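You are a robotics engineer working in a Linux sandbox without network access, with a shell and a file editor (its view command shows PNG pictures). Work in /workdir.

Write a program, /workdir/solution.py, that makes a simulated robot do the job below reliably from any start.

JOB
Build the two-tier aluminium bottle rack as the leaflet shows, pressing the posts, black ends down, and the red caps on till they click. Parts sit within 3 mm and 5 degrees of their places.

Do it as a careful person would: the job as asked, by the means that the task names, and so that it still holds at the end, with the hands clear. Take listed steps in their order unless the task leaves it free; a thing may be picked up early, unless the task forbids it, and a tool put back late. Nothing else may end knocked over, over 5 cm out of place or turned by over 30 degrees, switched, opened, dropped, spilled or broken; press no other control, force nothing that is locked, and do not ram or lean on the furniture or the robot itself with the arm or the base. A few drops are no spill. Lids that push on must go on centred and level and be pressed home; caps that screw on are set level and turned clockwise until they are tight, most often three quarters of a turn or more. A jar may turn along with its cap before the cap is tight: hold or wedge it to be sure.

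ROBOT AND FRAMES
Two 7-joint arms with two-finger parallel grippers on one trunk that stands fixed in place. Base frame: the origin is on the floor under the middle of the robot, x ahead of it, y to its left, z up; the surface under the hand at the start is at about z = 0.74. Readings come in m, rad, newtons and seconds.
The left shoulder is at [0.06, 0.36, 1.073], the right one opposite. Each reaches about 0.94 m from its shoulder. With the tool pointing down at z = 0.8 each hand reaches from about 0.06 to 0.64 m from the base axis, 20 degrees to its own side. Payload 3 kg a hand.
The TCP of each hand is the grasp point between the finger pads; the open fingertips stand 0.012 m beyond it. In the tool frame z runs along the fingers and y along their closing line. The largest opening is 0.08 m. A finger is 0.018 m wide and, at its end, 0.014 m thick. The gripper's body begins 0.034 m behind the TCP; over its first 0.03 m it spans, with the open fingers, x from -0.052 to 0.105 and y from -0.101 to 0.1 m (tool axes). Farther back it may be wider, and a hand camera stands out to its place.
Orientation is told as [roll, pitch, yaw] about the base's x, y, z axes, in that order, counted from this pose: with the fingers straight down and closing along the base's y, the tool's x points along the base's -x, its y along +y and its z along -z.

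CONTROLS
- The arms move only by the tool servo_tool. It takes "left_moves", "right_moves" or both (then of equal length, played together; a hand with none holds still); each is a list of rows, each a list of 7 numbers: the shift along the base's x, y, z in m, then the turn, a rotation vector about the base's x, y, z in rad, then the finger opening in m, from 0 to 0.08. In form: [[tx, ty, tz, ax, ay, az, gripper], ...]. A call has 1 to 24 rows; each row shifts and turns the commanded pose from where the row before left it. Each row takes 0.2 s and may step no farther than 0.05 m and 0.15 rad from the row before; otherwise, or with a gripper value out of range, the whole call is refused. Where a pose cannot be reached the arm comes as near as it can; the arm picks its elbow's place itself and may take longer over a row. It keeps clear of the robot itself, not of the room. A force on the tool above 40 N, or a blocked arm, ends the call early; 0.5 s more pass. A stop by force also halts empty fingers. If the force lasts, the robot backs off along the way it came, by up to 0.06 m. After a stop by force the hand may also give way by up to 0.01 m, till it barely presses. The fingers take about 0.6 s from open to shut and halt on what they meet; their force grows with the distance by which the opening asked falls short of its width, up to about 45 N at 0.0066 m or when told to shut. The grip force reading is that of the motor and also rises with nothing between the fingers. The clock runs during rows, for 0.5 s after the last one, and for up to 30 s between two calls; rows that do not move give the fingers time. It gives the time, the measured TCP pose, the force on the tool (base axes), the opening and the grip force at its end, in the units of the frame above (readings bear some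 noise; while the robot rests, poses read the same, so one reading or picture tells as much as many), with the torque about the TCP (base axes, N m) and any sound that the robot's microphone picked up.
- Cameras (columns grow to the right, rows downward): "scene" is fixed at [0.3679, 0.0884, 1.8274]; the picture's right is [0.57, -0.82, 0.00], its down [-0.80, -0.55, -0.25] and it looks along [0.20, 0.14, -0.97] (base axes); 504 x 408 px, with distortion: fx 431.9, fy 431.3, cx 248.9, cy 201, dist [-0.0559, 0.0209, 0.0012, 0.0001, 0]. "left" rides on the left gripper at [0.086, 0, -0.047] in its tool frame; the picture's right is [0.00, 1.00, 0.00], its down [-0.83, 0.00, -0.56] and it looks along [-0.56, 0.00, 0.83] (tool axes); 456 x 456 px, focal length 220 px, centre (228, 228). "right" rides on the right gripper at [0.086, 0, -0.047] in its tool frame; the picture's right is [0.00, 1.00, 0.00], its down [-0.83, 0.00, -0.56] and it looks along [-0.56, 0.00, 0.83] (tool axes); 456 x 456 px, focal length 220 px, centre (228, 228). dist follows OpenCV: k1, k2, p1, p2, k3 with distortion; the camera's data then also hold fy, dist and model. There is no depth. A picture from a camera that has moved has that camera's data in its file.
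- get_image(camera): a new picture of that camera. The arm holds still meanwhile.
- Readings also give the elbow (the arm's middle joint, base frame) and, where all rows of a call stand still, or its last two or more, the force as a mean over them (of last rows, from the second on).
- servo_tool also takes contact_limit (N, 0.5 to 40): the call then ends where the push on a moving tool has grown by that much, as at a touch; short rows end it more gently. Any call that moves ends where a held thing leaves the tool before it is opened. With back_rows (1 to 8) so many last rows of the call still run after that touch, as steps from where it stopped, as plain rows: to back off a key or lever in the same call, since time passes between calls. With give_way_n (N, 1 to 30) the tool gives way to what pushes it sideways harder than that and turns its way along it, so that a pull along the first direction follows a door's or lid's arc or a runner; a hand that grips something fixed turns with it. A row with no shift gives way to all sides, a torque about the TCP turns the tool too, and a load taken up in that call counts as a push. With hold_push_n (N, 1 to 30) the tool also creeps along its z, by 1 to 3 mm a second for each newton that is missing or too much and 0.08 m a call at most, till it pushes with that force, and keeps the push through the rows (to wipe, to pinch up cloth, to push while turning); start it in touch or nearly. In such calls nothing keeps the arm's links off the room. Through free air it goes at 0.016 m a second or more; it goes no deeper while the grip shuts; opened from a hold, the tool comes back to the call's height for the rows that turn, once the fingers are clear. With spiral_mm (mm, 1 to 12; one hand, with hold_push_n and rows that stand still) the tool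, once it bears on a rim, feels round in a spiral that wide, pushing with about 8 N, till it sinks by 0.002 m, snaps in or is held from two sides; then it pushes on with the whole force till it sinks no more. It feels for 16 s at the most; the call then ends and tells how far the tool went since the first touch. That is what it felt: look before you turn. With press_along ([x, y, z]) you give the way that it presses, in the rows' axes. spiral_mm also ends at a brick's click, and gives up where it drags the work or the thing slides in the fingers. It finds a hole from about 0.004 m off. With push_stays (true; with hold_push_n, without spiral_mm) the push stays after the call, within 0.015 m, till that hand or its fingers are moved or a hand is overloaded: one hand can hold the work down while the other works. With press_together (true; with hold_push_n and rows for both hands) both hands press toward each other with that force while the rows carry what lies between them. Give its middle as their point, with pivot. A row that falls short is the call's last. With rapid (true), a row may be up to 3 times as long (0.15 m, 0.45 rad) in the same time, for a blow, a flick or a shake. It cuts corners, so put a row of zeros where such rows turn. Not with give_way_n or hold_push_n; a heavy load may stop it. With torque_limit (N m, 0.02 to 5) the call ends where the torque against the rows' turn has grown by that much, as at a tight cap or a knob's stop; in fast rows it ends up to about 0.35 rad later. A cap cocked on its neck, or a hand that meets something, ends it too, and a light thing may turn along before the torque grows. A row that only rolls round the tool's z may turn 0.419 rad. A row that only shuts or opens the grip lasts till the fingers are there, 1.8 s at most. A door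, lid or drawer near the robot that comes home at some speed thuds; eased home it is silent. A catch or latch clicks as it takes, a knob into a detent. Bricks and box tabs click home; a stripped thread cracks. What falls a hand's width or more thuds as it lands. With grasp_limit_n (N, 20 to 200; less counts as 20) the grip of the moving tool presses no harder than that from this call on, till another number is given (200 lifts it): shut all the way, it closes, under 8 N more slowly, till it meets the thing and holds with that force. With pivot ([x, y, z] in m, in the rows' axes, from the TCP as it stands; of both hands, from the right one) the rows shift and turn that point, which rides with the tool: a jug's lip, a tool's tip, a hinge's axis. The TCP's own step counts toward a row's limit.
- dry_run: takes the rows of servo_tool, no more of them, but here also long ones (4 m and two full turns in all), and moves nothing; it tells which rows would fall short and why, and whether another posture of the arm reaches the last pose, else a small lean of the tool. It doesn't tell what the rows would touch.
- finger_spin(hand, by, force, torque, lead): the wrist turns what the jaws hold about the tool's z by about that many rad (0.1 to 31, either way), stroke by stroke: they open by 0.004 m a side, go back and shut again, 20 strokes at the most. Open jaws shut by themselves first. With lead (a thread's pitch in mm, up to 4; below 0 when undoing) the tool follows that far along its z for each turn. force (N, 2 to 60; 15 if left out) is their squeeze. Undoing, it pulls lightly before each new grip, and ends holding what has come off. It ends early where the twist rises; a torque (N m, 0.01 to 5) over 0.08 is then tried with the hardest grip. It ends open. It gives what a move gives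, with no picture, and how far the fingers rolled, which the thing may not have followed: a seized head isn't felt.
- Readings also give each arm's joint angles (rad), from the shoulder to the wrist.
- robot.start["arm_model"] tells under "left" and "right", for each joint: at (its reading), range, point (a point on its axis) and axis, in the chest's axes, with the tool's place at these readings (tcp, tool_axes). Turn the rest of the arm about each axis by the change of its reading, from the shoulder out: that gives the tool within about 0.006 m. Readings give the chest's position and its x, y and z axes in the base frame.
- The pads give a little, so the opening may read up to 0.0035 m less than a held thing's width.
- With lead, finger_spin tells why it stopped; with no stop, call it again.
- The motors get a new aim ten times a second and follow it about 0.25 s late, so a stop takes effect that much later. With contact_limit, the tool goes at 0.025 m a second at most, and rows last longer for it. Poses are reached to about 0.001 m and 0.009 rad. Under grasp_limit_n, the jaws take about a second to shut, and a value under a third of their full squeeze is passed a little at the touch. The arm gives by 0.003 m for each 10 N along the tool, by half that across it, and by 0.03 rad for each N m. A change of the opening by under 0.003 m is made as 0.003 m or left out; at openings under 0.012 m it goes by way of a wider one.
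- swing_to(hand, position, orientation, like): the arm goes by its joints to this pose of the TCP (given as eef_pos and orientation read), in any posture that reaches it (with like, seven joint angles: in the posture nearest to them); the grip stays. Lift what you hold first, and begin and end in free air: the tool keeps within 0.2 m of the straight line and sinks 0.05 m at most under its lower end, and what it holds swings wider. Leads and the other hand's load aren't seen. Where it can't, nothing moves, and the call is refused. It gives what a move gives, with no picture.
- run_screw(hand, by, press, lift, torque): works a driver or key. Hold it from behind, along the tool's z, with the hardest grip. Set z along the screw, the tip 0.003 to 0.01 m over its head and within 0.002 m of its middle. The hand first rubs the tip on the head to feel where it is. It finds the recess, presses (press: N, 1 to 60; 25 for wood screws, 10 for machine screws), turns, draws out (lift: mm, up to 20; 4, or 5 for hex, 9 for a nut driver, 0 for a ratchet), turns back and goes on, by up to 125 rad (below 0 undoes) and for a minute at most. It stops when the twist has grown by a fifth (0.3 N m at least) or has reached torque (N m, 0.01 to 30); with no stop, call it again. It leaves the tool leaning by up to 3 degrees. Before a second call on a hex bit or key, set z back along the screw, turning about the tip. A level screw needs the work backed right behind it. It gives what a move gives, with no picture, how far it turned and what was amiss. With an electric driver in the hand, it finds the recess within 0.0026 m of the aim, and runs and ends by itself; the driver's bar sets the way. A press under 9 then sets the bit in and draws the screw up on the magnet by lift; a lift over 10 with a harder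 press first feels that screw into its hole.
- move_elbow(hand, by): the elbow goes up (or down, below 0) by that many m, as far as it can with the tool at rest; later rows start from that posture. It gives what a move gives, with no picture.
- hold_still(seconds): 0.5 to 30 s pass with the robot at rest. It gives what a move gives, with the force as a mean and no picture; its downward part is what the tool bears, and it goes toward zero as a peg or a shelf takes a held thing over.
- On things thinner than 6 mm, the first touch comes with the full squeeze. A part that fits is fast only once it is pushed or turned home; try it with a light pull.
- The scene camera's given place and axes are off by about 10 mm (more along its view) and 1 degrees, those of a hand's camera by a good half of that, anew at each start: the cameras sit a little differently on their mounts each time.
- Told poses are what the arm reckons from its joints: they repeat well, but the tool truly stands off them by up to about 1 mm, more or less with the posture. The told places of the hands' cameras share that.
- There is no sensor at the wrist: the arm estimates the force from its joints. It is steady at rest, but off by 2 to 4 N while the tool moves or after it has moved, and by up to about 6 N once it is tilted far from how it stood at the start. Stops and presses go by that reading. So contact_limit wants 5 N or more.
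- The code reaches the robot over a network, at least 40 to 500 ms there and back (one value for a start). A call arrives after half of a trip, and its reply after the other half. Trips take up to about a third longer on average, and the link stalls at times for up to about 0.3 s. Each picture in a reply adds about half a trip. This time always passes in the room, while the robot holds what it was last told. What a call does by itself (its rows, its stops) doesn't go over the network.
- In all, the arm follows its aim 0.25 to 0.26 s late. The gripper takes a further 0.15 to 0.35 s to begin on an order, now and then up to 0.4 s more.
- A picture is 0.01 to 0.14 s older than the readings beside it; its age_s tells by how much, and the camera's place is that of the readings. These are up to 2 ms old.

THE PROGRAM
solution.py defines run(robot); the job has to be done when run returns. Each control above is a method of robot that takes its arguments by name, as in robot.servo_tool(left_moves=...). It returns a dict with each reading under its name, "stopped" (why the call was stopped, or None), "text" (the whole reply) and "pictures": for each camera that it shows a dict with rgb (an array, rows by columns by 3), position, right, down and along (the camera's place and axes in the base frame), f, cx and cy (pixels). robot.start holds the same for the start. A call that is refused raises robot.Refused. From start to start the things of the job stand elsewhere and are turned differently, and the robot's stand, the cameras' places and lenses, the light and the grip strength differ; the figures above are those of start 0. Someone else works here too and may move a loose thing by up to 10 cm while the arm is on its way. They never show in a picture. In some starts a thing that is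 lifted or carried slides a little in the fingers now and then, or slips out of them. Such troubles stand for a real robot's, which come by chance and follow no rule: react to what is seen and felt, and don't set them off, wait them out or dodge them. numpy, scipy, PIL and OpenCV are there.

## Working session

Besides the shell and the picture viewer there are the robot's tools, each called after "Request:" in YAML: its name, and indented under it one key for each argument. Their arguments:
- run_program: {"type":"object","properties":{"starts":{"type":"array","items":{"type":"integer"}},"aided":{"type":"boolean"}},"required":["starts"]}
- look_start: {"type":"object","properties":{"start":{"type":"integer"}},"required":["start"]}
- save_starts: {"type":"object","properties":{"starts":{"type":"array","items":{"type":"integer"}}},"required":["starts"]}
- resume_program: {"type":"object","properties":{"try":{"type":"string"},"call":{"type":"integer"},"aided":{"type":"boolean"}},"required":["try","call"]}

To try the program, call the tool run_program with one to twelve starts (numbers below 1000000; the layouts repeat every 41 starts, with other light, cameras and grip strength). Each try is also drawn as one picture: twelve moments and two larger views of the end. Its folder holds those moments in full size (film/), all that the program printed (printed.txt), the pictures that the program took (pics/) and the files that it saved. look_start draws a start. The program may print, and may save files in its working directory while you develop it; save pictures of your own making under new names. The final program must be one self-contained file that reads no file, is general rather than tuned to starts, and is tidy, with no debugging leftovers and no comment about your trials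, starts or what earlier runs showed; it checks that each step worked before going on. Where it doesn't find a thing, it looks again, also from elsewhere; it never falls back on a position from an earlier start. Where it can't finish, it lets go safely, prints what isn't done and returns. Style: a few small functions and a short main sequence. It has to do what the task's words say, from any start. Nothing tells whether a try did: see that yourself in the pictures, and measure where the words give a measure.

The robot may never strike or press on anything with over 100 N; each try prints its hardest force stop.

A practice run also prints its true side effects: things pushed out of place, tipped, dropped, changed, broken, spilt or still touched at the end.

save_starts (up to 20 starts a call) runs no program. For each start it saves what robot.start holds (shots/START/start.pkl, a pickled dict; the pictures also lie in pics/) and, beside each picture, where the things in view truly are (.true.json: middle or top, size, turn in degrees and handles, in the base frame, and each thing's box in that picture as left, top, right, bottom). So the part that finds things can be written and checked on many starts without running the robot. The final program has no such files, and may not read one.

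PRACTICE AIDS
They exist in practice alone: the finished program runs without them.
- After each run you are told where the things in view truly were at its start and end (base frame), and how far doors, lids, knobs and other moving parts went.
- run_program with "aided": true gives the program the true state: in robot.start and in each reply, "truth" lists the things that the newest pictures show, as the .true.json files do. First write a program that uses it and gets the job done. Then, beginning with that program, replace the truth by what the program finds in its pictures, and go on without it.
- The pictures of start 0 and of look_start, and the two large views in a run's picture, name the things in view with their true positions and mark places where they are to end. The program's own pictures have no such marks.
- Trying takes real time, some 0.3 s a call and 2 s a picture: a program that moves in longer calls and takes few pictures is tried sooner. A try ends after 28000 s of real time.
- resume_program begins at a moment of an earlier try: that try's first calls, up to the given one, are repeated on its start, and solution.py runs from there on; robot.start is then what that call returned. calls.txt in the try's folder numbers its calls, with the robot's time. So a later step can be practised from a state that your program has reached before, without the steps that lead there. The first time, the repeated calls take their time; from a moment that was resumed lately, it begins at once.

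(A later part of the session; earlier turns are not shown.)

```bash
cd /workdir && cat src/k_build.py src/z_spy.py t17.py ev.sh lg.sh
```

```text
# ---------------------------------------------------------------- building

def line_up(bench, hand, place, height):
    """Holds the part over its place, and looks at both."""
    tool = raised(bench.rack.frame @ place, height) @ inverse(hand.in_hand)
    hides_rack = hand.part.shape is SHELF
    if hides_rack and height > 0.05:
        tool = raised(tool, 0.075) @ pose((-0.07, 0, 0))
    if gaps(tool, hand.tool)[0] > 0.05:
        travel(bench, hand, tool)
    else:
        hand.go(tool)
    view = hand.look()
    check_hold(bench, hand, view)
    if height > 0.05 or not hides_rack:
        relocate(bench, bench.rack, view, BUILT)


def insert(bench, hand, place):
    """Lowers the held part home; where it catches, it lifts it, looks again and feels round."""
    kind = KINDS[hand.part.shape]
    line_up(bench, hand, place, kind.entry + 33 * MM)
    for attempt in range(4):
        line_up(bench, hand, place, kind.entry + 8 * MM)
        if not hand.seen:
            raise Trouble(f"the {kind.name} does not sit in the fingers as it should")
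        seat = bench.rack.frame @ place @ inverse(hand.in_hand)
        hand.go(raised(seat, kind.entry + 3 * MM), raised(seat, kind.entry + 3 * MM))
        left = push(hand, seat, 8)
        if left > 1.5 * MM or kind.clicks and "snap" not in hand.sounds:
            left = push(hand, seat, 15)
        if attempt > 1 and left > kind.entry - 5 * MM:
            hand.move(hand.aim, rest=2, hold_push_n=10, spiral_mm=2 + attempt, press_along=[0, 0, -1])
            hand.aim, seat[:2, 3] = hand.tool, hand.tool[:2, 3]
            left = push(hand, seat, 15)
        if kind.clicks and "snap" not in hand.sounds and left < kind.entry - 5 * MM:
            left = push(hand, seat, 22)
        if left < (6 if kind.clicks else 2.5) * MM or kind.clicks and "snap" in hand.sounds:
            return
        hand.go(raised(hand.aim, kind.entry + 8 * MM - left), step=0.005)
    raise Trouble(f"the {kind.name} would not go in")


def press_home(bench, hand, part):
    """Presses on the part's top with the shut fingers till it clicks."""
    top = apply(part.frame, Z * part.shape.points[:, 2].max())
    tool = min((tool_pose(top + 0.012 * UP, yaw) for yaw in QUARTERS + yaw_of(part.frame)),
               key=lambda tool: strain(hand, tool) + 10 * (not has_room(hand, tool, 0.004, bench.obstacles(part), TABLE)))
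    take_turn(bench, hand)
    travel(bench, hand, raised(tool, 0.02))
    hand.grip(0.004)
    hand.go(raised(tool, 0.006))
    hand.sounds = ""
    for force in (18, 26, 33):
        push(hand, tool, force)
        if "snap" in hand.sounds:
            break
    part.clicked = "snap" in hand.sounds
    hand.go(raised(tool, 0.02), step=0.01)
    hand.grip(0.032)


def misfit(bench, part, place):
    """How far the part is from the place across, in height, and in angle."""
    step = min((difference(part.frame, goal) for goal in alike(part.shape, bench.rack.frame @ place)),
               key=lambda step: np.linalg.norm(step[3:]))
    return np.linalg.norm(step[:2]), abs(step[2]), np.linalg.norm(step[3:])


def fit(bench, shape, place):
    """Puts a part of this shape in its place, given in the rack's frame, and checks that it is home."""
    kind, hand = KINDS[shape], nearest_hand(bench, apply(bench.rack.frame, place[:3, 3]))
    nearly = (3.5 * MM, kind.entry - 5 * MM if kind.clicks else 2.5 * MM, 0.1)
    part = next((part for part in bench.loose if part.shape is shape and np.less(misfit(bench, part, place), nearly).all()), None)
    if part:
        take_turn(bench, hand)
        travel(bench, hand, looking_at(part.middle(), 0.2, 0, 0))
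    else:
        plan = fetch(bench, shape, alike(shape, bench.rack.frame @ place))
        hand, place = plan.hand, min(alike(shape, place), key=lambda place: gaps(bench.rack.frame @ place, plan.goal)[1])
        insert(bench, hand, place)
        part = release(bench, hand)
    if kind.clicks and not part.clicked:
        press_home(bench, hand, part)
    view = hand.look()
    relocate(bench, bench.rack, view, BUILT)
    part.frame, part.strayed = bench.rack.frame @ place, True
    relocate(bench, part, view, PLACED)
    log("PLACED", part.name, np.round(difference(part.frame, bench.rack.frame @ place) * 1000, 1), repr(hand.sounds))  #dev
    if not part.clicked and not np.less(misfit(bench, part, place), (3 * MM, 2.5 * MM, 0.08)).all():
        bench.lose(part)
        raise Trouble(f"the {part.name} is not home")
    bench.loose.remove(part)
    bench.add_to_rack(shape, place)


def build_place(bench):
    """Before the tray and to its left, which leaves room to take the rails, and within the right arm's reach."""
    shoulder, (x, y) = bench.right.shoulder, bench.tray.frame[:2, 3]
    y = min(y + 0.2, shoulder[1] + 0.545)
    x = min(x - 0.32, shoulder[0] - 0.05 + np.sqrt(0.755 ** 2 - (y + 0.11 - shoulder[1]) ** 2))
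    return pose((x, y, TABLE), -np.pi / 2)


def bring_base(bench):
    """Sets the base frame down where both hands reach it."""
    plan = fetch(bench, BASE, alike(BASE, build_place(bench)))
    base = set_down(bench, plan.hand, plan.goal)
    base.frame = plan.goal
    relocate(bench, base, plan.hand.look(), BUILT)
    bench.loose.remove(base)
    bench.rack, base.name = base, "rack"
    bench.add_to_rack(BASE, np.eye(4))


def find_front(bench):
    """Turns the rack's axes so that the red FRONT label is on their -y side."""
    rack, hand = bench.rack, bench.right
    take_turn(bench, hand)
    for _ in range(2):
        travel(bench, hand, looking_at(apply(rack.frame, [0, -0.04, 0.02]), 0.2, yaw_of(rack.frame) + np.pi / 2, 0))
        view = hand.look()
        relocate(bench, rack, view, BUILT)
        face = np.array([[(x, -60, z) for z in range(9, 20)] for x in range(-72, 72)]) * MM
        colours = view.sample(view.rgb, view.project(apply(rack.frame, face))[0])
        red = np.percentile((colours[..., 0] / (colours[..., 1] + 5)).reshape(3, -1), 80, axis=1)
        log("red", red)  #dev
        if red[1] > 1.15 * max(red[0], red[2]):
            return bench.add_to_rack(LABEL, np.eye(4))
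        rack.frame = rack.frame @ pose(yaw=np.pi)
    raise Trouble("the base frame's FRONT label was not found")


def leaflet():
    """The steps after the first: each a list of (shape, place in the base frame's axes)."""
    def at(shape, x, y, z, quarters=0):
        return shape, pose(np.array([x, y, z]) * MM, quarters * np.pi / 2)

    return [[at(SHELF, 0, 0, 24)],
            [at(LONG_POST, x, y, 28) for x, y in CORNERS],
            [at(JOINT, x, y, 108, quarters) for quarters, (x, y) in enumerate(CORNERS)],
            [at(SHORT_RAIL, x, 0, 128, 1) for x in (-110, 110)] + [at(LONG_RAIL, 0, y, 128) for y in (-50, 50)],
            [at(SHELF, 0, 0, 148)],
            [at(CAP, x, -50, 152) for x in (-110, 110)] + [at(SHORT_POST, x, 50, 152) for x in (-110, 110)],
            [at(GUARD, 0, 50, 179)]]


# ---------------------------------------------------------------- trouble, and the main sequence

def let_go(bench):
    """Frees the hands and lifts them; what one still holds is set down on the table."""
    for hand in bench.hands:
        part = hand.part
        if part and not hand.holds():
            part.frame, hand.part = hand.tool @ hand.in_hand, None
            bench.lose(part)
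        hand.aim = hand.tool
        if hand.tool[2, 3] < TABLE + 0.25:
            hand.move(raised(hand.tool, 0.04), step=0.01)
        if hand.part:
            places = free_places(bench, part, (hand.tool @ hand.in_hand)[2, :3])
            bench.lose(set_down(bench, hand, min(places, key=lambda place: strain(hand, place @ inverse(hand.in_hand)))))


def persist(bench, step, *arguments):
    """Does the step; after trouble it frees the hands, finds what has strayed, and tries again."""
    for attempt in range(7):
        try:
            if attempt:
                let_go(bench)
                find_missing(bench)
            return step(bench, *arguments)
        except (Trouble, bench.robot.Refused) as trouble:
            print(f"Trouble: {trouble}")
            log("TROUBLE", trouble)  #dev
    raise Trouble("gave up after several tries")


def finish(bench):
    let_go(bench)
    for hand in bench.hands:
        park(bench, hand)


def run(robot):
    robot = Spy(robot)  #dev
    bench, steps = Bench(robot), leaflet()
    try:
        for step in (survey, bring_base, find_front):
            persist(bench, step)
        for step in steps:
            step.sort(key=lambda item: (KINDS[item[0]].name, -(bench.rack.frame @ item[1])[0, 3]))
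            while step:
                persist(bench, fit, *step[0])
                step.pop(0)
        print("The rack is built.")
    except Trouble as trouble:
        print(f"Not done ({trouble}); still to fit:", ", ".join(KINDS[shape].name for step in steps for shape, _ in step))
    with contextlib.suppress(Trouble):
        persist(bench, finish)


import pickle, time, os
LOG = open("log.txt", "w")
def log(*a):
    print(*a, file=LOG, flush=True)
def fmt(T): return f"{np.round(T[:3,3]*1000,1)} yaw {np.degrees(yaw_of(T)):.1f} tilt {np.degrees(np.arccos(min(1,abs(T[2,2])))):.1f}"
np.set_printoptions(linewidth=200, suppress=True)
def names(things): return [(KINDS[sh].name if sh in KINDS else "rim" if sh is TRAY else "label" if sh is LABEL else "rack", T) for sh, T in things]
class Spy:
    def __init__(s, robot):
        s.r = robot; s.start = robot.start; s.Refused = robot.Refused; s.n = 0; s.last = robot.start; s.k = 0; s.im = None; s.drop = None
        s.notes = open("notes.pkl", "wb")
        s.tape = open("tape.pkl", "wb"); pickle.dump(("start", {}, robot.start), s.tape)
    def __getattr__(s, name):
        def call(**kw):
            if name == "servo_tool" and s.drop is not None:
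                key = next(k for k in kw if k.endswith("_moves")); rows = kw[key]
                if rows[0][6] == 0 and len(kw) == 1 and max(np.abs(np.array(rows)[:, :3]).max(1)) > 0.002:
                    if s.drop < len(rows):
                        j = max(0, s.drop); s.drop = None
                        kw = {key: (rows[:j] + [r[:6] + [0.04] for r in rows[j:j + 3]])[:24]}
                        s.r.servo_tool(**kw); s.n += 1; pickle.dump((name, kw, s.last), s.tape)
                        kw = {key: [[0.0] * 7] * 5}; log("INJECTED DROP")
                    else:
                        s.drop -= len(rows)
            r = getattr(s.r, name)(**kw); s.n += 1; s.last = r
            pickle.dump((name, kw, r), s.tape); s.tape.flush()
            return r
        return call
    def extra(s, h):
        t = [l for l in s.last["text"].split("\n") if not l.startswith(("left", "right", "chest", "clock", "stops so far"))]
        t = ["TOUCH" if "changed by as much" in l else l[:230] for l in t]
        return f"#{s.n} t={s.last['clock']} F={s.last[h + '_ft_force']} " + " | ".join(t)
    def note(s, what, view=None, others=(), **kw):
        if view is not None:
            kw.update(camera=view.camera, others=names(others))
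        pickle.dump((what, s.n, kw), s.notes); s.notes.flush()
    def keep(s, view, hand):
        s.im = None; view.n = s.n; view.truth = s.last.get("truth"); log(f"  look #{s.n} {hand.name}")
    def case(s, bench, part, hint, far, near, frame):
        t = None
        if frame is not None:
            words = part.name.split(); m = apply(frame, part.shape.middle)
            c = [t for v in near + far for t in (v.truth or []) if words[0] in t["name"] and words[-1] in t["name"]]
            t = min(c, key=lambda t: np.linalg.norm(t["centre"] - m), default=None)
            if t: log("   truth", t["centre"], t["yaw"], t["tilt"])
        s.note("case", kind=part.name, hint=hint, truth=t, last=part.frame, found=frame, far=[(v.n, v.camera) for v in far], near=[(v.n, v.camera) for v in near],
               things=names(bench.things(without=part)), built=names(bench.built))
    def overlay(s, v, items, others):
        if s.im is None:
            s.im = cv2.resize(np.clip(255 * (v.rgb[:, :, ::-1] / 255) ** 0.7, 0, 255).astype(np.uint8), None, fx=2, fy=2, interpolation=cv2.INTER_CUBIC); s.k = 0
        for sh, T in items:
            P = apply(T, sh.points); ok = v.shows(P, items + list(others))
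            for u, w in (v.project(P[ok])[0] + 0.5) * 2 - 0.5:
                cv2.circle(s.im, (int(round(u)), int(round(w))), 0, [(0, 255, 0), (255, 0, 255), (0, 255, 255)][s.k % 3], -1)
        s.k += 1
        cv2.imwrite(f"o{s.n:03d}.jpg", s.im, [1, 90])

DROPS = 0.25
_pick, _fit = pick, fit
def pick(bench, part, plan):
    r = bench.robot
    if "rnd" not in r.__dict__: r.rnd = np.random.default_rng(int(abs(r.start["left_eef_pos"][0] * 1e4 + r.start["pictures"]["left"]["rgb"].sum())))
    r.drop = None
    _pick(bench, part, plan)
    if not part.strayed and r.rnd.random() < DROPS: r.drop = int(r.rnd.integers(0, 18))
_run = run
def run(robot):
    try:
        _run(robot)
    except Exception as e:
        log("EXC", __import__("traceback").format_exc()[-900:])
        print("EXC", repr(e)[:80])
from cases import *
from plan_all import first
def simulate(b,part,place,tag=''):
    out=[]; t0=time.time()
    for step in range(6):
        p,pl,direct=first(b,part.shape,alike(part.shape,b.rack.frame@place))
        if p is None: out.append('NONE'); break
        t=p.frame@pl.grasp@pl.skew
        out.append(f"{pl.hand.name[0]} g{np.round(pl.grasp[:3,3]*1000).astype(int)} s{gaps(pl.skew,np.eye(4))[1]:.1f} {lean_of(t):.1f}/{lean_of(pl.goal@pl.grasp):.1f} up{np.round(pl.goal[2,:3],1)}".replace('  ',' ').replace('. ',' ').replace('-0 ','0 '))
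        if direct: break
        u=pl.goal[2,:3]; k=np.abs(u).argmax(); up=np.eye(3)[k]*np.sign(u[k])
        R=Rotation.align_vectors([UP],[pl.goal[:3,:3]@up])[0].as_matrix()@pl.goal[:3,:3]
        m=apply(pl.goal,p.shape.middle); F=pose(m,axes=R)@pose(-p.shape.middle); F[2,3]+=TABLE-apply(F,p.shape.points)[:,2].min(); p.frame=F
    print(tag,' > '.join(out),f'{time.time()-t0:.0f}s',flush=True)
if __name__=='__main__':
    i,k,b,far,near=next(cases('017_start5',[7]))
    b.loose=[p for p in b.loose if p.shape is not LONG_RAIL]
    p=Part(LONG_RAIL,k['found']); p.strayed=True; b.loose.append(p)
    simulate(b,p,pose((0,-.05,.128)))
    b.loose.remove(p); keep=b.loose
    for sh,place,ups in ((LONG_RAIL,pose((0,-.05,.128)),[Y]),(SHORT_RAIL,pose((.11,0,.128),np.pi/2),[Y,-Z]),(GUARD,pose((0,.05,.179)),[Y,-Z]),(CAP,pose((.11,-.05,.152)),[X,-Z]),(SHORT_POST,pose((.11,.05,.152)),[X,-Z])):
        for up in ups:
            b.loose=[q for q in keep if q.shape is not sh]; p=Part(sh,np.eye(4)); p.strayed=True; b.loose.append(p)
            p.frame=free_places(b,p,up)[1]; simulate(b,p,place,f'{p.name} {up}')
#!/bin/bash
# events of a run
awk '/^PICK/{p=$0} /^INJECTED|^TROUBLE|^EXC/{if(p)print p; p=""; print; s=2; next} /^SEEK|^   truth/{print; next} /^PICK/{if(s>0){print; p=""}} /^PLACED/{if(s>0)print; s=0}' /workdir/runs/$1/log.txt | sed 's/  */ /g; s/\[ /[/g; s/ yaw [-0-9.]* tilt [0-9.]* \[0. 0. 0.\]//; s/corner //; s/TROUBLE the/T:/' | grep -v "left the fingers" | cut -c1-${2:-150}
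#!/bin/bash
# brief log: ./lg.sh run [from-pattern]
sed -n "/${2:-^PICK}/,\$p" /workdir/runs/$1/log.txt | grep -v '^  look\|^   tier' | awk '!/^  move/ || /\{|stopped|heard|short/' | sed 's/contact_limit/cl/; s/ gap / g/; s/  */ /g; s/\[ /[/g; s/^ move //' | cut -c1-${3:-230}
```

```bash
cd /workdir && sed -i 's/^DROPS = .*/DROPS = 0.0/' src/z_spy.py && ./build.sh && cat plan_all.py cases.py dev.py && timeout 500 python3 t17.py
```

```text
1508 solution.py
from dev import *
import sys
class R: pass
def mk(i):
    r=R(); r.start=pickle.load(open(f'shots/{i}/start.pkl','rb')); b=Bench(r); t=truth(i)
    g=t('back guard rail')
    if not g: return None
    g=g[0]; yaw=np.radians(g['yaw']); yaw=wrapped(yaw+np.pi/2,np.pi)-np.pi/2
    tray=pose((*g['centre'][:2],TABLE+0.004),yaw); b.tray=Part(TRAY,tray,'tray')
    b.loose=[Part(s,tray@pose((x*MM,y*MM,0))) for s,x,y in TRAY_PLACES]
    for n,s in (('rack shelf',SHELF),('rack base frame',BASE)):
        for x in t(n):
            b.loose.append(Part(s,pose(np.array(x['centre'])-UP*x['size'][2]/2,np.radians(x['yaw']))))
    return b
def first(b,shape,goals):
    for part,places,lean,direct in errands(b,shape,goals):
        pl=plan_grasp(b,part,places,lean)
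        if pl: return part,pl,direct
    return None,None,None
if __name__=='__main__':
  for i in (map(int,sys.argv[1:]) if sys.argv[1:] else range(40)):
    b=mk(i)
    if not b: print(i,'no guard'); continue
    t0=time.time(); out=[]
    goal=build_place(b)
    def do(shape,goals):
        if not any(p.shape is shape for p in b.loose): return
        p,pl,direct=first(b,shape,goals)
        if pl is None: out.append(f'NO {KINDS[shape].name};'); return
        l=lean_of(pl.goal@pl.grasp); s=gaps(pl.skew,np.eye(4))[1]
        if l>0.35 or s or not direct or pl.width>0.021: out.append(f'{p.name[:7]} {pl.hand.name[0]} {l:.1f} s{s:.1f} {np.round(pl.grasp[:3,3]*1000).astype(int)}{"" if direct else " TURN"};')
        b.loose.remove(p)
    do(BASE,alike(BASE,goal))
    b.rack=Part(BASE,goal); b.add_to_rack(BASE,np.eye(4))
    for step in leaflet():
        for shape, place in sorted(step, key=lambda item: (KINDS[item[0]].name, -(b.rack.frame @ item[1])[0, 3])):
            do(shape,alike(shape,goal@place))
            b.add_to_rack(shape,place)
    print(i,f'{time.time()-t0:.0f}s',' '.join(out).replace('  ',' ').replace('  ',' '),flush=True)
from dev import *
import dev
BYNAME['label']=LABEL
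class FB(Bench):
    def __init__(s,k,start):
        class R: pass
        r=R(); r.start=start; Bench.__init__(s,r)
        for n,T in k['things']:
            if n=='rack' or n=='base frame' and k['built']:
                s.rack=Part(BASE,T)
                for m,P in k['built']: s.add_to_rack(BYNAME[m],P)
            elif n=='rim': s.tray=Part(TRAY,T,'tray')
            else: s.loose.append(Part(BYNAME[n],T))
def cases(run,only=None):
    tp=tape(run)
    for i,k in enumerate(k for w,n,k in notes(run) if w=='case'):
        if only and i not in only: continue
        yield i,k,FB(k,tp[0][2]),[nview(tp,*a) for a in k['far']],[nview(tp,*a) for a in k['near']]
def crop(v,items,sc=3,half=50):
    im=draw(v,items,sc=sc); s,T=items[0]
    c=((455-v.project(apply(T,s.middle))[0]+0.5)*sc).astype(int); h=int(half*sc)
    im=cv2.copyMakeBorder(im,h,h,h,h,0); c=np.clip(c,0,int(456*sc))
    return im[c[1]:c[1]+2*h,c[0]:c[0]+2*h]
if __name__=='__main__':
    ims=[]
    for a in sys.argv[1:]:
        run,*only=a.split(':')
        for i,k,b,far,near in cases(run,[int(x) for x in only]):
            sh=BYNAME.get(k['kind'],BASE); V=near or far; big=sh.half.max()>0.045
            for v in (V[1],V[-2]):
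                im=crop(v,[(sh,k['found'])],*((1,130) if big else (2,65))); cv2.putText(im,f'{run[9:]}:{i}',(3,14),0,0.5,(0,255,255)); ims.append(im)
    mont(ims,6,'m.jpg')
import glob,pickle,sys,time,json
for f in sorted(glob.glob('/workdir/src/[a-y]_*.py')): exec(compile(open(f).read(),f,'exec'))
from show import mont
np.set_printoptions(linewidth=200,suppress=True,precision=2)
def loadv(f,mount=np.eye(4)):
    p,t,P,R,g=pickle.load(open(f,'rb')); return View(p,pose(P,axes=R),g,mount)
def draw(v,items,sc=2,gamma=0.7):
    im=cv2.resize(np.clip(255*(v.rgb[:,:,::-1]/255)**gamma,0,255).astype(np.uint8),None,fx=sc,fy=sc,interpolation=cv2.INTER_CUBIC)
    for k,(s,T) in enumerate(items):
        P=apply(T,s.points); ok=v.shows(P,items); px=(v.project(P[ok])[0]+0.5)*sc-0.5
        for u,w in px: cv2.circle(im,(int(round(u)),int(round(w))),1 if sc>2.5 else 0,[(0,255,0),(0,255,255),(255,0,255)][k%3],-1)
    return im[::-1,::-1].copy()
def truth(i):
    T={}
    for f in glob.glob(f'/workdir/shots/{i}/pics/*.true.json'):
        for t in json.load(open(f))['things']: T[(t['name'],tuple(t['centre']))]=t
    return lambda n:[t for k,t in sorted(T.items()) if k[0]==n]
def fmt(T): return f"{np.round(T[:3,3]*1000,1)} yaw {np.degrees(yaw_of(T)):.1f} tilt {np.degrees(np.arccos(min(1,abs(T[2,2])))):.1f}"
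def tape(run):
    f=open(f'/workdir/runs/{run}/tape.pkl','rb'); out=[]
    while True:
        try: out.append(pickle.load(f))
        except EOFError: return out
def tview(tp,n,mount):
    name,kw,r=tp[n]; h=kw['camera']
    pic=r['pictures'][h]
    while h+'_orientation' not in r: n-=1; r=tp[n][2]
    ro,pi,ya=r[h+'_orientation']
    return View(pic,tool_pose(r[h+'_eef_pos'],ya,pi,ro),r[h+'_finger_gap'],mount)
def mnt(*v): return nudged(np.eye(4),np.array(v)*1e-3)
def log(*a): print(*a)
def notes(run):
    f=open(f'/workdir/runs/{run}/notes.pkl','rb'); out=[]
    while True:
        try: out.append(pickle.load(f))
        except EOFError: return out
def nview(tp,n,camera):
    v=tview(tp,n,np.eye(4)); v.camera=camera; return v
BYNAME={k.name:s for s,k in KINDS.items()}
 l g[25 0 -2] s0.0 0.1/0.1 up[ 0 0 -1.] > r g[-25  0  1] s0.0 0.6/1.0 up[1 0 0.] > r g[-22  0 18] s0.0 1.2/0.4 up[0 0 1.] 4s
long rail [0. 1. 0.] r g[-25  8 10] s0.0 0.6/1.0 up[1 0 0.] > l g[-22  0 18] s0.0 1.2/0.4 up[0 0 1.] 0s
short rail [0. 1. 0.] r g[ 0 8 10] s0.0 0.8/0.8 up[1 0 0.] > l g[24 0 21] s0.0 1.2/0.4 up[0 0 1.] 0s
short rail [-0. -0. -1.] l g[0 0 1] s0.0 0.8/0.8 up[1 0 0.] > r g[24 0 21] s0.0 1.2/0.4 up[ 0 0 1.] 0s
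guard rail [0. 1. 0.] r g[-30  6 29] s0.0 0.0/0.0 up[0 1 0.] > r g[-30  6 29] s0.0 0.0/0.0 up[0 1 0.] > r g[-30  6 29] s0.0 0.0/0.0 up[0 1 0.] > r g[-30  6 29] s0.0 0.0/0.0 up[0 1 0.] > r g[-30  6 29] s0.0 0.0/0.0 up[0 1 0.] > r g[-30  6 29] s0.0 0.0/0.0 up[0 1 0.] 7s
guard rail [-0. -0. -1.] l g[88 0 17] s0.0 0.6/1.0 up[1 0 0.] > r g[-27  0 37] s0.3 1.2/0.4 up[0 0 1.] 1s
red cap [1. 0. 0.] l g[12 0 11] s0.0 0.6/0.5 up[0.4 0 0.9] > r g[ 0 0 16] s0.0 0.0/0.0 up[0 0 1.] 0s
red cap [-0. -0. -1.] l g[4 0 4] s0.0 0.5/0.6 up[ 0.9 0 -0.4] > r g[12 0 11] s0.0 0.3/0.8 up[0.4 0 0.9] > r g[ 0 0 16] s0.0 0.0/0.0 up[0 0 1.] 0s
short post [1. 0. 0.] l g[ 8 0 32] s0.0 0.9/0.7 up[0 0 1.] > r g[ 0 0 32] s0.0 0.0/0.0 up[ 0 0 1.] 0s
short post [-0. -0. -1.] r g[ 0 0 27] s0.0 0.0/0.0 up[ 0 0 -1.] > r g[ 0 0 27] s0.0 0.0/0.0 up[ 0 0 -1.] > r g[ 0 0 27] s0.0 0.0/0.0 up[ 0 0 -1.] > r g[ 0 0 27] s0.0 0.0/0.0 up[ 0 0 -1.] > r g[ 0 0 27] s0.0 0.0/0.0 up[ 0 0 -1.] > r g[ 0 0 27] s0.0 0.0/0.0 up[ 0 0 -1.] 4s
```

Request:
run_program:
  starts: [10,12,15,16,17,18]

```text
start 10: the program ran to its end; ended at 839 s after 453 calls; force stops 0; side effects: none; picture: runs/018_start10/film.png
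truly, at the start (base frame, m): rack base frame middle [0.573, 0.283, 0.765], turned 130.0 degrees; rack shelf middle [0.493, 0.632, 0.767], turned 155.0 degrees; rack shelf middle [0.787, 0.624, 0.771], turned 20.0 degrees; corner joint middle [0.662, 0.072, 0.775], turned -91.0 degrees; corner joint middle [0.662, 0.01, 0.775], turned -91.0 degrees; corner joint middle [0.661, -0.052, 0.775], turned -91.0 degrees; corner joint middle [0.66, -0.114, 0.775], turned -91.0 degrees; long rail middle [0.561, 0.003, 0.754], turned -91.0 degrees; short rail middle [0.609, 0.063, 0.754], turned -91.0 degrees; long rail middle [0.515, 0.004, 0.754], turned -91.0 degrees; short rail middle [0.608, -0.057, 0.754], turned -91.0 degrees; back guard rail middle [0.708, -0.02, 0.763], turned -91.0 degrees; long post middle [0.762, 0.091, 0.794], turned -91.0 degrees; long post middle [0.761, 0.046, 0.794], turned -91.0 degrees; long post middle [0.76, 0.001, 0.794], turned -91.0 degrees; long post middle [0.76, -0.044, 0.794], turned -91.0 degrees
truly, at the end (base frame, m): rack base frame middle [0.388, 0.181, 0.765], turned 90.0 degrees; rack shelf middle [0.389, 0.181, 0.779], turned 90.0 degrees; rack shelf middle [0.387, 0.181, 0.903], turned 90.0 degrees; corner joint middle [0.345, 0.284, 0.879], turned -90.0 degrees; corner joint middle [0.345, 0.078, 0.879], turned 0.0 degrees; corner joint middle [0.431, 0.284, 0.879], turned -180.0 degrees; corner joint middle [0.431, 0.078, 0.879], turned 90.0 degrees; long rail middle [0.337, 0.18, 0.878], turned -90.0 degrees; short rail middle [0.388, 0.291, 0.878], turned -180.0 degrees; back guard rail middle [0.338, 0.181, 0.938], turned -90.0 degrees; long post middle [0.338, 0.071, 0.818], turned -90.0 degrees; long post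 middle [0.338, 0.291, 0.818], turned -180.0 degrees; long post middle [0.438, 0.291, 0.818], turned -90.0 degrees; short post middle [0.338, 0.071, 0.915], turned -90.0 degrees; red end cap middle [0.438, 0.071, 0.903], turned -90.0 degrees; short post middle [0.338, 0.291, 0.915], turned -90.0 degrees
The rack is built.

start 12: the program ran to its end; ended at 771 s after 437 calls; force stops 0; side effects: none; picture: runs/018_start12/film.png
truly, at the start (base frame, m): rack base frame middle [0.688, 0.317, 0.765], turned 147.0 degrees; rack shelf middle [0.553, 0.637, 0.769], turned -40.0 degrees; rack shelf middle [0.785, 0.601, 0.773], turned -86.0 degrees; corner joint middle [0.708, 0.072, 0.775], turned -92.0 degrees; corner joint middle [0.706, 0.01, 0.775], turned -92.0 degrees; corner joint middle [0.704, -0.052, 0.775], turned -92.0 degrees; corner joint middle [0.703, -0.114, 0.775], turned -92.0 degrees; long rail middle [0.606, 0.005, 0.754], turned -92.0 degrees; short rail middle [0.654, 0.063, 0.754], turned -92.0 degrees; long rail middle [0.559, 0.006, 0.754], turned -92.0 degrees; short rail middle [0.651, -0.057, 0.754], turned -92.0 degrees; back guard rail middle [0.752, -0.021, 0.763], turned -92.0 degrees; long post middle [0.807, 0.09, 0.794], turned -92.0 degrees; long post middle [0.806, 0.045, 0.794], turned -92.0 degrees; long post middle [0.805, 0.0, 0.794], turned -92.0 degrees; long post middle [0.804, -0.045, 0.794], turned -92.0 degrees
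truly, at the end (base frame, m): rack base frame middle [0.399, 0.18, 0.765], turned 90.0 degrees; rack shelf middle [0.399, 0.18, 0.779], turned -90.0 degrees; rack shelf middle [0.399, 0.18, 0.903], turned -90.0 degrees; corner joint middle [0.356, 0.283, 0.879], turned -90.0 degrees; corner joint middle [0.356, 0.077, 0.879], turned 0.0 degrees; corner joint middle [0.441, 0.283, 0.879], turned -180.0 degrees; corner joint middle [0.442, 0.077, 0.879], turned 89.0 degrees; long rail middle [0.349, 0.18, 0.878], turned -90.0 degrees; back guard rail middle [0.349, 0.18, 0.938], turned -90.0 degrees; long post middle [0.349, 0.29, 0.818], turned 90.0 degrees; long post middle [0.349, 0.07, 0.818], turned -89.0 degrees; long post middle [0.449, 0.29, 0.818], turned -90.0 degrees; short post middle [0.349, 0.29, 0.915], turned -90.0 degrees; red end cap middle [0.448, 0.29, 0.903], turned -90.0 degrees; short post middle [0.349, 0.07, 0.915], turned -90.0 degrees; red end cap middle [0.449, 0.07, 0.903], turned -90.0 degrees
The rack is built.

start 15: the program ran to its end; ended at 866 s after 459 calls; force stops 0; side effects: none; picture: runs/018_start15/film.png
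truly, at the start (base frame, m): rack base frame middle [0.61, 0.269, 0.765], turned 126.0 degrees; rack shelf middle [0.56, 0.636, 0.769], turned 22.0 degrees; rack shelf middle [0.783, 0.6, 0.773], turned -90.0 degrees; corner joint middle [0.71, 0.074, 0.775], turned -88.0 degrees; corner joint middle [0.712, 0.012, 0.775], turned -88.0 degrees; corner joint middle [0.713, -0.05, 0.775], turned -88.0 degrees; corner joint middle [0.715, -0.112, 0.775], turned -88.0 degrees; long rail middle [0.612, 0.001, 0.754], turned -88.0 degrees; short rail middle [0.657, 0.062, 0.754], turned -88.0 degrees; long rail middle [0.565, 0.0, 0.754], turned -88.0 degrees; short rail middle [0.661, -0.058, 0.754], turned -88.0 degrees; back guard rail middle [0.76, -0.017, 0.763], turned -88.0 degrees; long post middle [0.809, 0.097, 0.794], turned -88.0 degrees; long post middle [0.81, 0.052, 0.794], turned -88.0 degrees; long post middle [0.811, 0.007, 0.794], turned -88.0 degrees; long post middle [0.812, -0.038, 0.794], turned -88.0 degrees
truly, at the end (base frame, m): rack base frame middle [0.386, 0.181, 0.765], turned 90.0 degrees; rack shelf middle [0.386, 0.181, 0.779], turned 90.0 degrees; rack shelf middle [0.386, 0.181, 0.903], turned -90.0 degrees; corner joint middle [0.429, 0.079, 0.879], turned 90.0 degrees; corner joint middle [0.428, 0.284, 0.879], turned -180.0 degrees; corner joint middle [0.343, 0.078, 0.879], turned 0.0 degrees; corner joint middle [0.342, 0.285, 0.879], turned -90.0 degrees; long rail middle [0.336, 0.182, 0.878], turned -90.0 degrees; back guard rail middle [0.336, 0.182, 0.938], turned -90.0 degrees; long post middle [0.336, 0.071, 0.818], turned -90.0 degrees; long post middle [0.335, 0.291, 0.818], turned -90.0 degrees; short post middle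 [0.336, 0.071, 0.915], turned -90.0 degrees; red end cap middle [0.435, 0.291, 0.903], turned -90.0 degrees; short post middle [0.335, 0.292, 0.915], turned -90.0 degrees; red end cap middle [0.436, 0.072, 0.903], turned -90.0 degrees; yellow t-shirt middle [0.643, -0.32, 0.772], its own corners (two of the hem, then the upper outer ends) [[0.564, -0.325, 0.741], [0.636, -0.317, 0.741], [0.693, -0.419, 0.741], [0.588, -0.244, 0.741]], the middle of its top edge [0.727, -0.343, 0.745], 20% lying open
The rack is built.

start 16: the program ran to its end; ended at 847 s after 508 calls; force stops 0; side effects: none; picture: runs/018_start16/film.png
truly, at the start (base frame, m): rack base frame middle [0.561, 0.196, 0.765], turned -27.0 degrees; rack shelf middle [0.495, 0.458, 0.767], turned -102.0 degrees; rack shelf middle [0.731, 0.537, 0.773], turned -91.0 degrees; corner joint middle [0.665, 0.016, 0.775], turned -89.0 degrees; corner joint middle [0.666, -0.046, 0.775], turned -89.0 degrees; corner joint middle [0.667, -0.108, 0.775], turned -89.0 degrees; corner joint middle [0.668, -0.17, 0.775], turned -89.0 degrees; long rail middle [0.566, -0.056, 0.754], turned -89.0 degrees; short rail middle [0.612, 0.005, 0.754], turned -89.0 degrees; long rail middle [0.519, -0.056, 0.754], turned -89.0 degrees; short rail middle [0.614, -0.115, 0.754], turned -89.0 degrees; back guard rail middle [0.713, -0.075, 0.763], turned -89.0 degrees; long post middle [0.763, 0.038, 0.794], turned -89.0 degrees; long post middle [0.764, -0.007, 0.794], turned -89.0 degrees; long post middle [0.765, -0.052, 0.794], turned -89.0 degrees; long post middle [0.766, -0.097, 0.794], turned -89.0 degrees
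truly, at the end (base frame, m): rack base frame middle [0.393, 0.12, 0.765], turned 91.0 degrees; rack shelf middle [0.393, 0.119, 0.779], turned -89.0 degrees; rack shelf middle [0.731, 0.537, 0.773], turned -91.0 degrees; corner joint middle [0.437, 0.017, 0.879], turned 90.0 degrees; corner joint middle [0.436, 0.223, 0.879], turned -179.0 degrees; corner joint middle [0.351, 0.016, 0.879], turned 1.0 degrees; corner joint middle [0.349, 0.222, 0.879], turned -89.0 degrees; long rail middle [0.343, 0.12, 0.878], turned -90.0 degrees; short rail middle [0.394, 0.01, 0.878], turned -179.0 degrees; long rail middle [0.443, 0.12, 0.878], turned -90.0 degrees; short rail middle [0.599, -0.019, 0.754], turned -88.0 degrees; back guard rail middle [0.713, -0.075, 0.763], turned -89.0 degrees; long post middle [0.444, 0.01, 0.818], turned -90.0 degrees; long post middle [0.442, 0.23, 0.818], turned -89.0 degrees; long post middle [0.344, 0.009, 0.818], turned -89.0 degrees; long post middle [0.342, 0.229, 0.818], turned -90.0 degrees
Trouble: the short rail is not where it was
Trouble: the fingers missed the short rail
Trouble: the fingers missed the short rail
Trouble: the fingers missed the short rail
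Trouble: the right hand did not get where it should
Trouble: the right hand did not get where it should
Trouble: the fingers missed the short rail
Not done (gave up after several tries); still to fit: short rail, shelf, red cap, red cap, short post, short post, guard rail

start 17: the program ran to its end; ended at 851 s after 448 calls; force stops 1, the hardest at 40 N; side effects: rack rail is still touched; picture: runs/018_start17/film.png
truly, at the start (base frame, m): rack base frame middle [0.637, 0.22, 0.765], turned -112.0 degrees; rack shelf middle [0.499, 0.489, 0.768], turned 161.0 degrees; rack shelf middle [0.73, 0.539, 0.773], turned -86.0 degrees; corner joint middle [0.671, -0.033, 0.775], turned -88.0 degrees; corner joint middle [0.673, -0.095, 0.775], turned -88.0 degrees; corner joint middle [0.676, -0.157, 0.775], turned -88.0 degrees; corner joint middle [0.678, -0.219, 0.775], turned -88.0 degrees; long rail middle [0.574, -0.107, 0.754], turned -88.0 degrees; short rail middle [0.618, -0.045, 0.754], turned -88.0 degrees; long rail middle [0.527, -0.109, 0.754], turned -88.0 degrees; short rail middle [0.623, -0.165, 0.754], turned -88.0 degrees; back guard rail middle [0.721, -0.123, 0.763], turned -88.0 degrees; long post middle [0.769, -0.008, 0.794], turned -88.0 degrees; long post middle [0.771, -0.053, 0.794], turned -88.0 degrees; long post middle [0.772, -0.098, 0.794], turned -88.0 degrees; long post middle [0.774, -0.143, 0.794], turned -88.0 degrees
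truly, at the end (base frame, m): rack base frame middle [0.395, 0.072, 0.765], turned -90.0 degrees; rack shelf middle [0.395, 0.072, 0.779], turned 90.0 degrees; rack shelf middle [0.73, 0.539, 0.773], turned -86.0 degrees; corner joint middle [0.437, 0.176, 0.879], turned -180.0 degrees; corner joint middle [0.353, -0.031, 0.879], turned 0.0 degrees; corner joint middle [0.352, 0.175, 0.879], turned -87.0 degrees; long rail middle [0.614, 0.211, 0.791], turned -180.0 degrees; short rail middle [0.618, -0.045, 0.754], turned -88.0 degrees; long rail middle [0.445, 0.072, 0.878], turned -90.0 degrees; short rail middle [0.623, -0.165, 0.754], turned -88.0 degrees; back guard rail middle [0.721, -0.123, 0.763], turned -88.0 degrees; long post middle [0.444, 0.182, 0.818], turned -90.0 degrees; short post middle [0.776, -0.188, 0.766], turned -88.0 degrees; red end cap middle [0.609, -0.236, 0.755], turned -88.0 degrees; short post middle [0.778, -0.233, 0.766], turned -88.0 degrees; red end cap middle [0.549, -0.239, 0.755], turned -88.0 degrees
Trouble: the long rail would not go in
Trouble: the long rail would not go in
Trouble: the right hand did not get where it should
Trouble: the right hand did not get where it should
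Trouble: the right hand did not get where it should
Trouble: the right hand did not get where it should
Trouble: the right hand did not get where it should
Not done (gave up after several tries); still to fit: long rail, short rail, short rail, shelf, red cap, red cap, short post, short post, guard rail
Trouble: the right hand did not get where it should
Trouble: the right hand did not get where it should
Trouble: the right hand did not get where it should
Trouble: the right hand did not get where it should
Trouble: the right hand did not get where it should
Trouble: the right hand did not get where it should
Trouble: the right hand did not get where it should

start 18: the program ran to its end; ended at 846 s after 497 calls; force stops 0; side effects: none; picture: runs/018_start18/film.png
truly, at the start (base frame, m): rack base frame middle [0.568, 0.265, 0.765], turned 4.0 degrees; rack shelf middle [0.512, 0.602, 0.768], turned -84.0 degrees; rack shelf middle [0.733, 0.577, 0.773], turned -92.0 degrees; corner joint middle [0.632, 0.018, 0.775], turned -82.0 degrees; corner joint middle [0.641, -0.044, 0.775], turned -82.0 degrees; corner joint middle [0.649, -0.105, 0.775], turned -82.0 degrees; corner joint middle [0.658, -0.166, 0.775], turned -82.0 degrees; long rail middle [0.543, -0.065, 0.754], turned -82.0 degrees; short rail middle [0.581, 0.0, 0.754], turned -82.0 degrees; long rail middle [0.496, -0.072, 0.754], turned -82.0 degrees; short rail middle [0.598, -0.118, 0.754], turned -82.0 degrees; back guard rail middle [0.691, -0.067, 0.763], turned -82.0 degrees; long post middle [0.727, 0.052, 0.794], turned -82.0 degrees; long post middle [0.733, 0.007, 0.794], turned -82.0 degrees; long post middle [0.74, -0.037, 0.794], turned -82.0 degrees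; long post middle [0.746, -0.082, 0.794], turned -82.0 degrees
truly, at the end (base frame, m): rack base frame middle [0.371, 0.132, 0.765], turned 91.0 degrees; rack shelf middle [0.372, 0.132, 0.779], turned -89.0 degrees; rack shelf middle [0.371, 0.131, 0.903], turned -89.0 degrees; corner joint middle [0.416, 0.029, 0.879], turned 91.0 degrees; corner joint middle [0.413, 0.235, 0.879], turned -180.0 degrees; corner joint middle [0.33, 0.028, 0.879], turned 1.0 degrees; corner joint middle [0.327, 0.234, 0.879], turned -89.0 degrees; long rail middle [0.322, 0.131, 0.878], turned -89.0 degrees; short rail middle [0.373, 0.022, 0.878], turned -179.0 degrees; back guard rail middle [0.321, 0.131, 0.938], turned -89.0 degrees; long post middle [0.423, 0.023, 0.818], turned -90.0 degrees; long post middle [0.323, 0.022, 0.818], turned -89.0 degrees; long post middle [0.32, 0.242, 0.818], turned -90.0 degrees; short post middle [0.323, 0.021, 0.915], turned -89.0 degrees; red end cap middle [0.42, 0.242, 0.903], turned -89.0 degrees; short post middle [0.32, 0.241, 0.915], turned -90.0 degrees
Trouble: the red cap is not where it was
The rack is built.
```

```bash
cd /workdir && awk '/^PICK short rail/{c++} c>=2' runs/018_start16/log.txt | grep -v '^   tier\|^    way' | awk '!/^  move/ || /\{|stopped|heard|short/' | sed 's/contact_limit/cl/; s/ gap / g/; s/  */ /g; s/\[ /[/g; s/^ move //' | cut -c1-260 | head -70
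```

```text
PICK short rail right [0. 0. 15.5] yaw -180.0 tilt 0.0 [0. 0. 0.] 0.034 leans 0.0 0.0 goal [393.3 228.7 868.9] yaw -179.5 tilt 0.1
 look #305 right
relocate short rail 0.73 [610.5 -87.9 745. ] yaw -88.2 tilt 0.1 [-4.7 27.9 0.3 -0.5 -0.3 16.3]
PICK short rail right [0. 0. 15.5] yaw -180.0 tilt 0.0 [0. 0. 0.] 0.034 leans 0.0 0.0 goal [393.3 228.7 868.9] yaw -179.5 tilt 0.1
 look #309 right
relocate short rail 0.24 [602.2 -68.8 745.2] yaw -87.4 tilt 0.1 [-8.3 19.1 0.2 0. 0.1 14. ]
TROUBLE the short rail is not where it was
 look #313 right
 look #315 right
 look #317 right
 look #319 right
 look #321 right
 look #323 right
SEEK far short rail 6 0.81 [599.4 -20.3 755.1] yaw 79.8 tilt 84.2
 look #327 right
 look #331 right
 look #335 right
 look #339 right
 look #343 right
 look #347 right
SEEK near 6 0.89 0.75 [600.3 -20.5 754.3] yaw -71.7 tilt 89.8 [0. -1. -0.]
PICK short rail right [0. -8.5 10. ] yaw -0.0 tilt 90.0 [0. 0. 0.] 0.034 leans 0.8 0.77 goal [639.9 243.6 779.5] yaw -0.0 tilt 90.0
 look #351 right
relocate short rail 0.84 [610.5 -19.9 756.6] yaw -162.5 tilt 88.8 [0.3 0.2 2.2 -75.9 -20.9 -3.6]
right [604.9 -17.5 783.3] yaw 91.5 tilt 49.5 err [4.6 2.1 18.5 13.4 -12.2 -5.6] g0.0344 {'cl': 8} #353 t=593.1 F=[-0.6, -0.5, 0.4] the right forearm leant on something, up to 45 N | heard: pop | hardest press of base, trunk or arm so far: 44 N | stopped in row
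TROUBLE the fingers missed the short rail
right [604.8 -17.9 822.3] yaw 91.5 tilt 49.5 err [-0.5 -0.7 -1. 0. 0.7 1.2] g0.0344 #355 t=595.7 F=[0.3, -0.4, -1.8] the right forearm leant on something, up to 6 N | heard: snap | hardest press of base, trunk or arm so far: 44 N
 look #358 right
 look #360 right
 look #362 right
 look #364 right
 look #366 right
 look #368 right
SEEK far short rail 6 0.86 [599.8 -20.6 755.3] yaw 169.7 tilt 89.7
 look #372 right
 look #376 right
 look #380 right
 look #384 right
 look #388 right
 look #392 right
SEEK near 6 0.88 0.74 [600.4 -20.5 754.4] yaw -26.4 tilt 89.9 [0. -1. -0.]
PICK short rail right [0. -8.5 10. ] yaw -0.0 tilt 90.0 [0. 0. 0.] 0.034 leans 0.8 0.77 goal [639.9 243.6 779.5] yaw -0.0 tilt 90.0
 look #396 right
relocate short rail 0.85 [610.4 -20.1 756.9] yaw -171.9 tilt 89.5 [0.1 0. 2.4 -80.5 -9.4 -2. ]
right [605.3 -17.9 787.2] yaw 91.5 tilt 49.4 err [5. 1.9 22. 15.5 -10.4 -2.7] g0.0338 {'cl': 8} #398 t=669.8 F=[0.4, -0.1, -2.3] the right forearm leant on something, up to 45 N | hardest press of base, trunk or arm so far: 44 N | stopped in row 6 (right hand)
TROUBLE the fingers missed the short rail
 look #403 right
 look #406 right
 look #408 right
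 look #410 right
 look #412 right
 look #414 right
SEEK far short rail 6 0.84 [599.3 -20.7 754.9] yaw -73.0 tilt 84.9
 look #418 right
 look #422 right
 look #426 right
 look #430 right
 look #434 right
 look #438 right
SEEK near 6 0.87 0.72 [600.5 -20.4 754.5] yaw -41.3 tilt 89.8 [0. -1. -0.]
PICK short rail right [0. -8.5 10. ] yaw -0.0 tilt 90.0 [0. 0. 0.] 0.034 leans 0.8 0.77 goal [639.9 243.6 779.5] yaw -0.0 tilt 90.0
 look #442 right
relocate short rail 0.83 [610.5 -20. 756.6] yaw -166.8 tilt 89.2 [0.2 0.1 2. -72.8 -12.8 -1.3]
right [604.9 -18.2 795.3] yaw 91.4 tilt 49.3 err [4.5 1.5 30.4 10.3 -15. -3.7] g0.0344 {'cl': 8} #444 t=746.9 F=[0.5, 1.1, -0.4] the right forearm leant on something, up to 45 N | hardest press of base, trunk or arm so far: 44 N | stopped in row 4 (right hand)
TROUBLE the fingers missed the short rail
 look #450 right
 look #452 right
 look #454 right
 look #456 right
 look #458 right
```

```bash
cd /workdir && grep -n '^PICK\|^PLACED\|TROUBLE' runs/018_start17/log.txt | sed 's/  */ /g; s/\[ /[/g' | cut -c1-200 | sed -n '12,34p'
```

```text
372:PICK corner joint right [0. 0. 54.] yaw 90.0 tilt 0.0 [0. 0. 0.] 0.028999999999999998 leans 0.0 0.0 goal [453. -34.7 848.2] yaw 90.1 tilt 0.0
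422:PLACED corner joint [-0.8 0.4 0.2 -0.8 -1.9 -0.1] ''
423:PICK corner joint right [0. 0. 54.] yaw -180.0 tilt 0.0 [0. 0. 0.] 0.028999999999999998 leans 0.0 0.0 goal [452.4 185. 848.8] yaw -179.9 tilt 0.2
471:PLACED corner joint [0.6 0.3 -0.2 3.5 5.5 -0.5] ''
472:PICK corner joint right [0. 0. 54.] yaw 90.0 tilt 0.0 [0. 0. 0.] 0.028999999999999998 leans 0.0 0.01 goal [353.4 -35.4 849.3] yaw 0.3 tilt 0.3
524:PLACED corner joint [0.5 0.5 -0. 2. 3.3 -2.7] ''
525:PICK corner joint right [0. 0. 54.] yaw 90.0 tilt 0.0 [0. 0. 0.] 0.028999999999999998 leans 0.0 0.0 goal [352.2 185.4 848.3] yaw -90.0 tilt 0.2
574:PLACED corner joint [0.6 0.3 -0. 2.6 -3.8 2.4] ''
575:PICK long rail right [25. 0. 22.] yaw -180.0 tilt 0.0 [0. 0. 0.] 0.034 leans 0.0 0.0 goal [452.5 75.4 869.2] yaw -89.9 tilt 0.2
624:PLACED long rail [-0.1 -0.4 -0.5 1.8 -0.2 1.9] ''
625:PICK long rail right [-25. 0. 15.5] yaw -180.0 tilt 0.0 [0. 0. 0.] 0.034 leans 0.0 0.0 goal [352.6 75. 868.7] yaw -89.9 tilt 0.2
713:TROUBLE the long rail would not go in
764:PICK long rail left [31.8 -9.9 10. ] yaw -0.0 tilt 90.0 [0. 0. 0.] 0.034 leans 0.6 0.97 goal [658.5 222.9 839.5] yaw 30.0 tilt 90.0
797:PICK long rail right [63.4 0. 18.6] yaw -0.0 tilt 44.2 [0. 0. 0.] 0.034 leans 0.8 0.77 goal [370. -282. 740.] yaw -0.0 tilt 0.0
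829:PICK long rail right [55. 0. 15.5] yaw -0.0 tilt 0.0 [0. 0. 0.] 0.034 leans 0.0 0.0 goal [353.4 74.9 868.2] yaw 90.4 tilt 0.1
837:PICK long rail right [25. 0. 15.5] yaw -0.0 tilt 0.0 [0. 0. 0.] 0.034 leans 0.03 0.0 goal [353.4 74.9 868.2] yaw 90.4 tilt 0.1
931:TROUBLE the long rail would not go in
935:TROUBLE the right hand did not get where it should
939:TROUBLE the right hand did not get where it should
943:TROUBLE the right hand did not get where it should
947:TROUBLE the right hand did not get where it should
951:TROUBLE the right hand did not get where it should
955:TROUBLE the right hand did not get where it should
```

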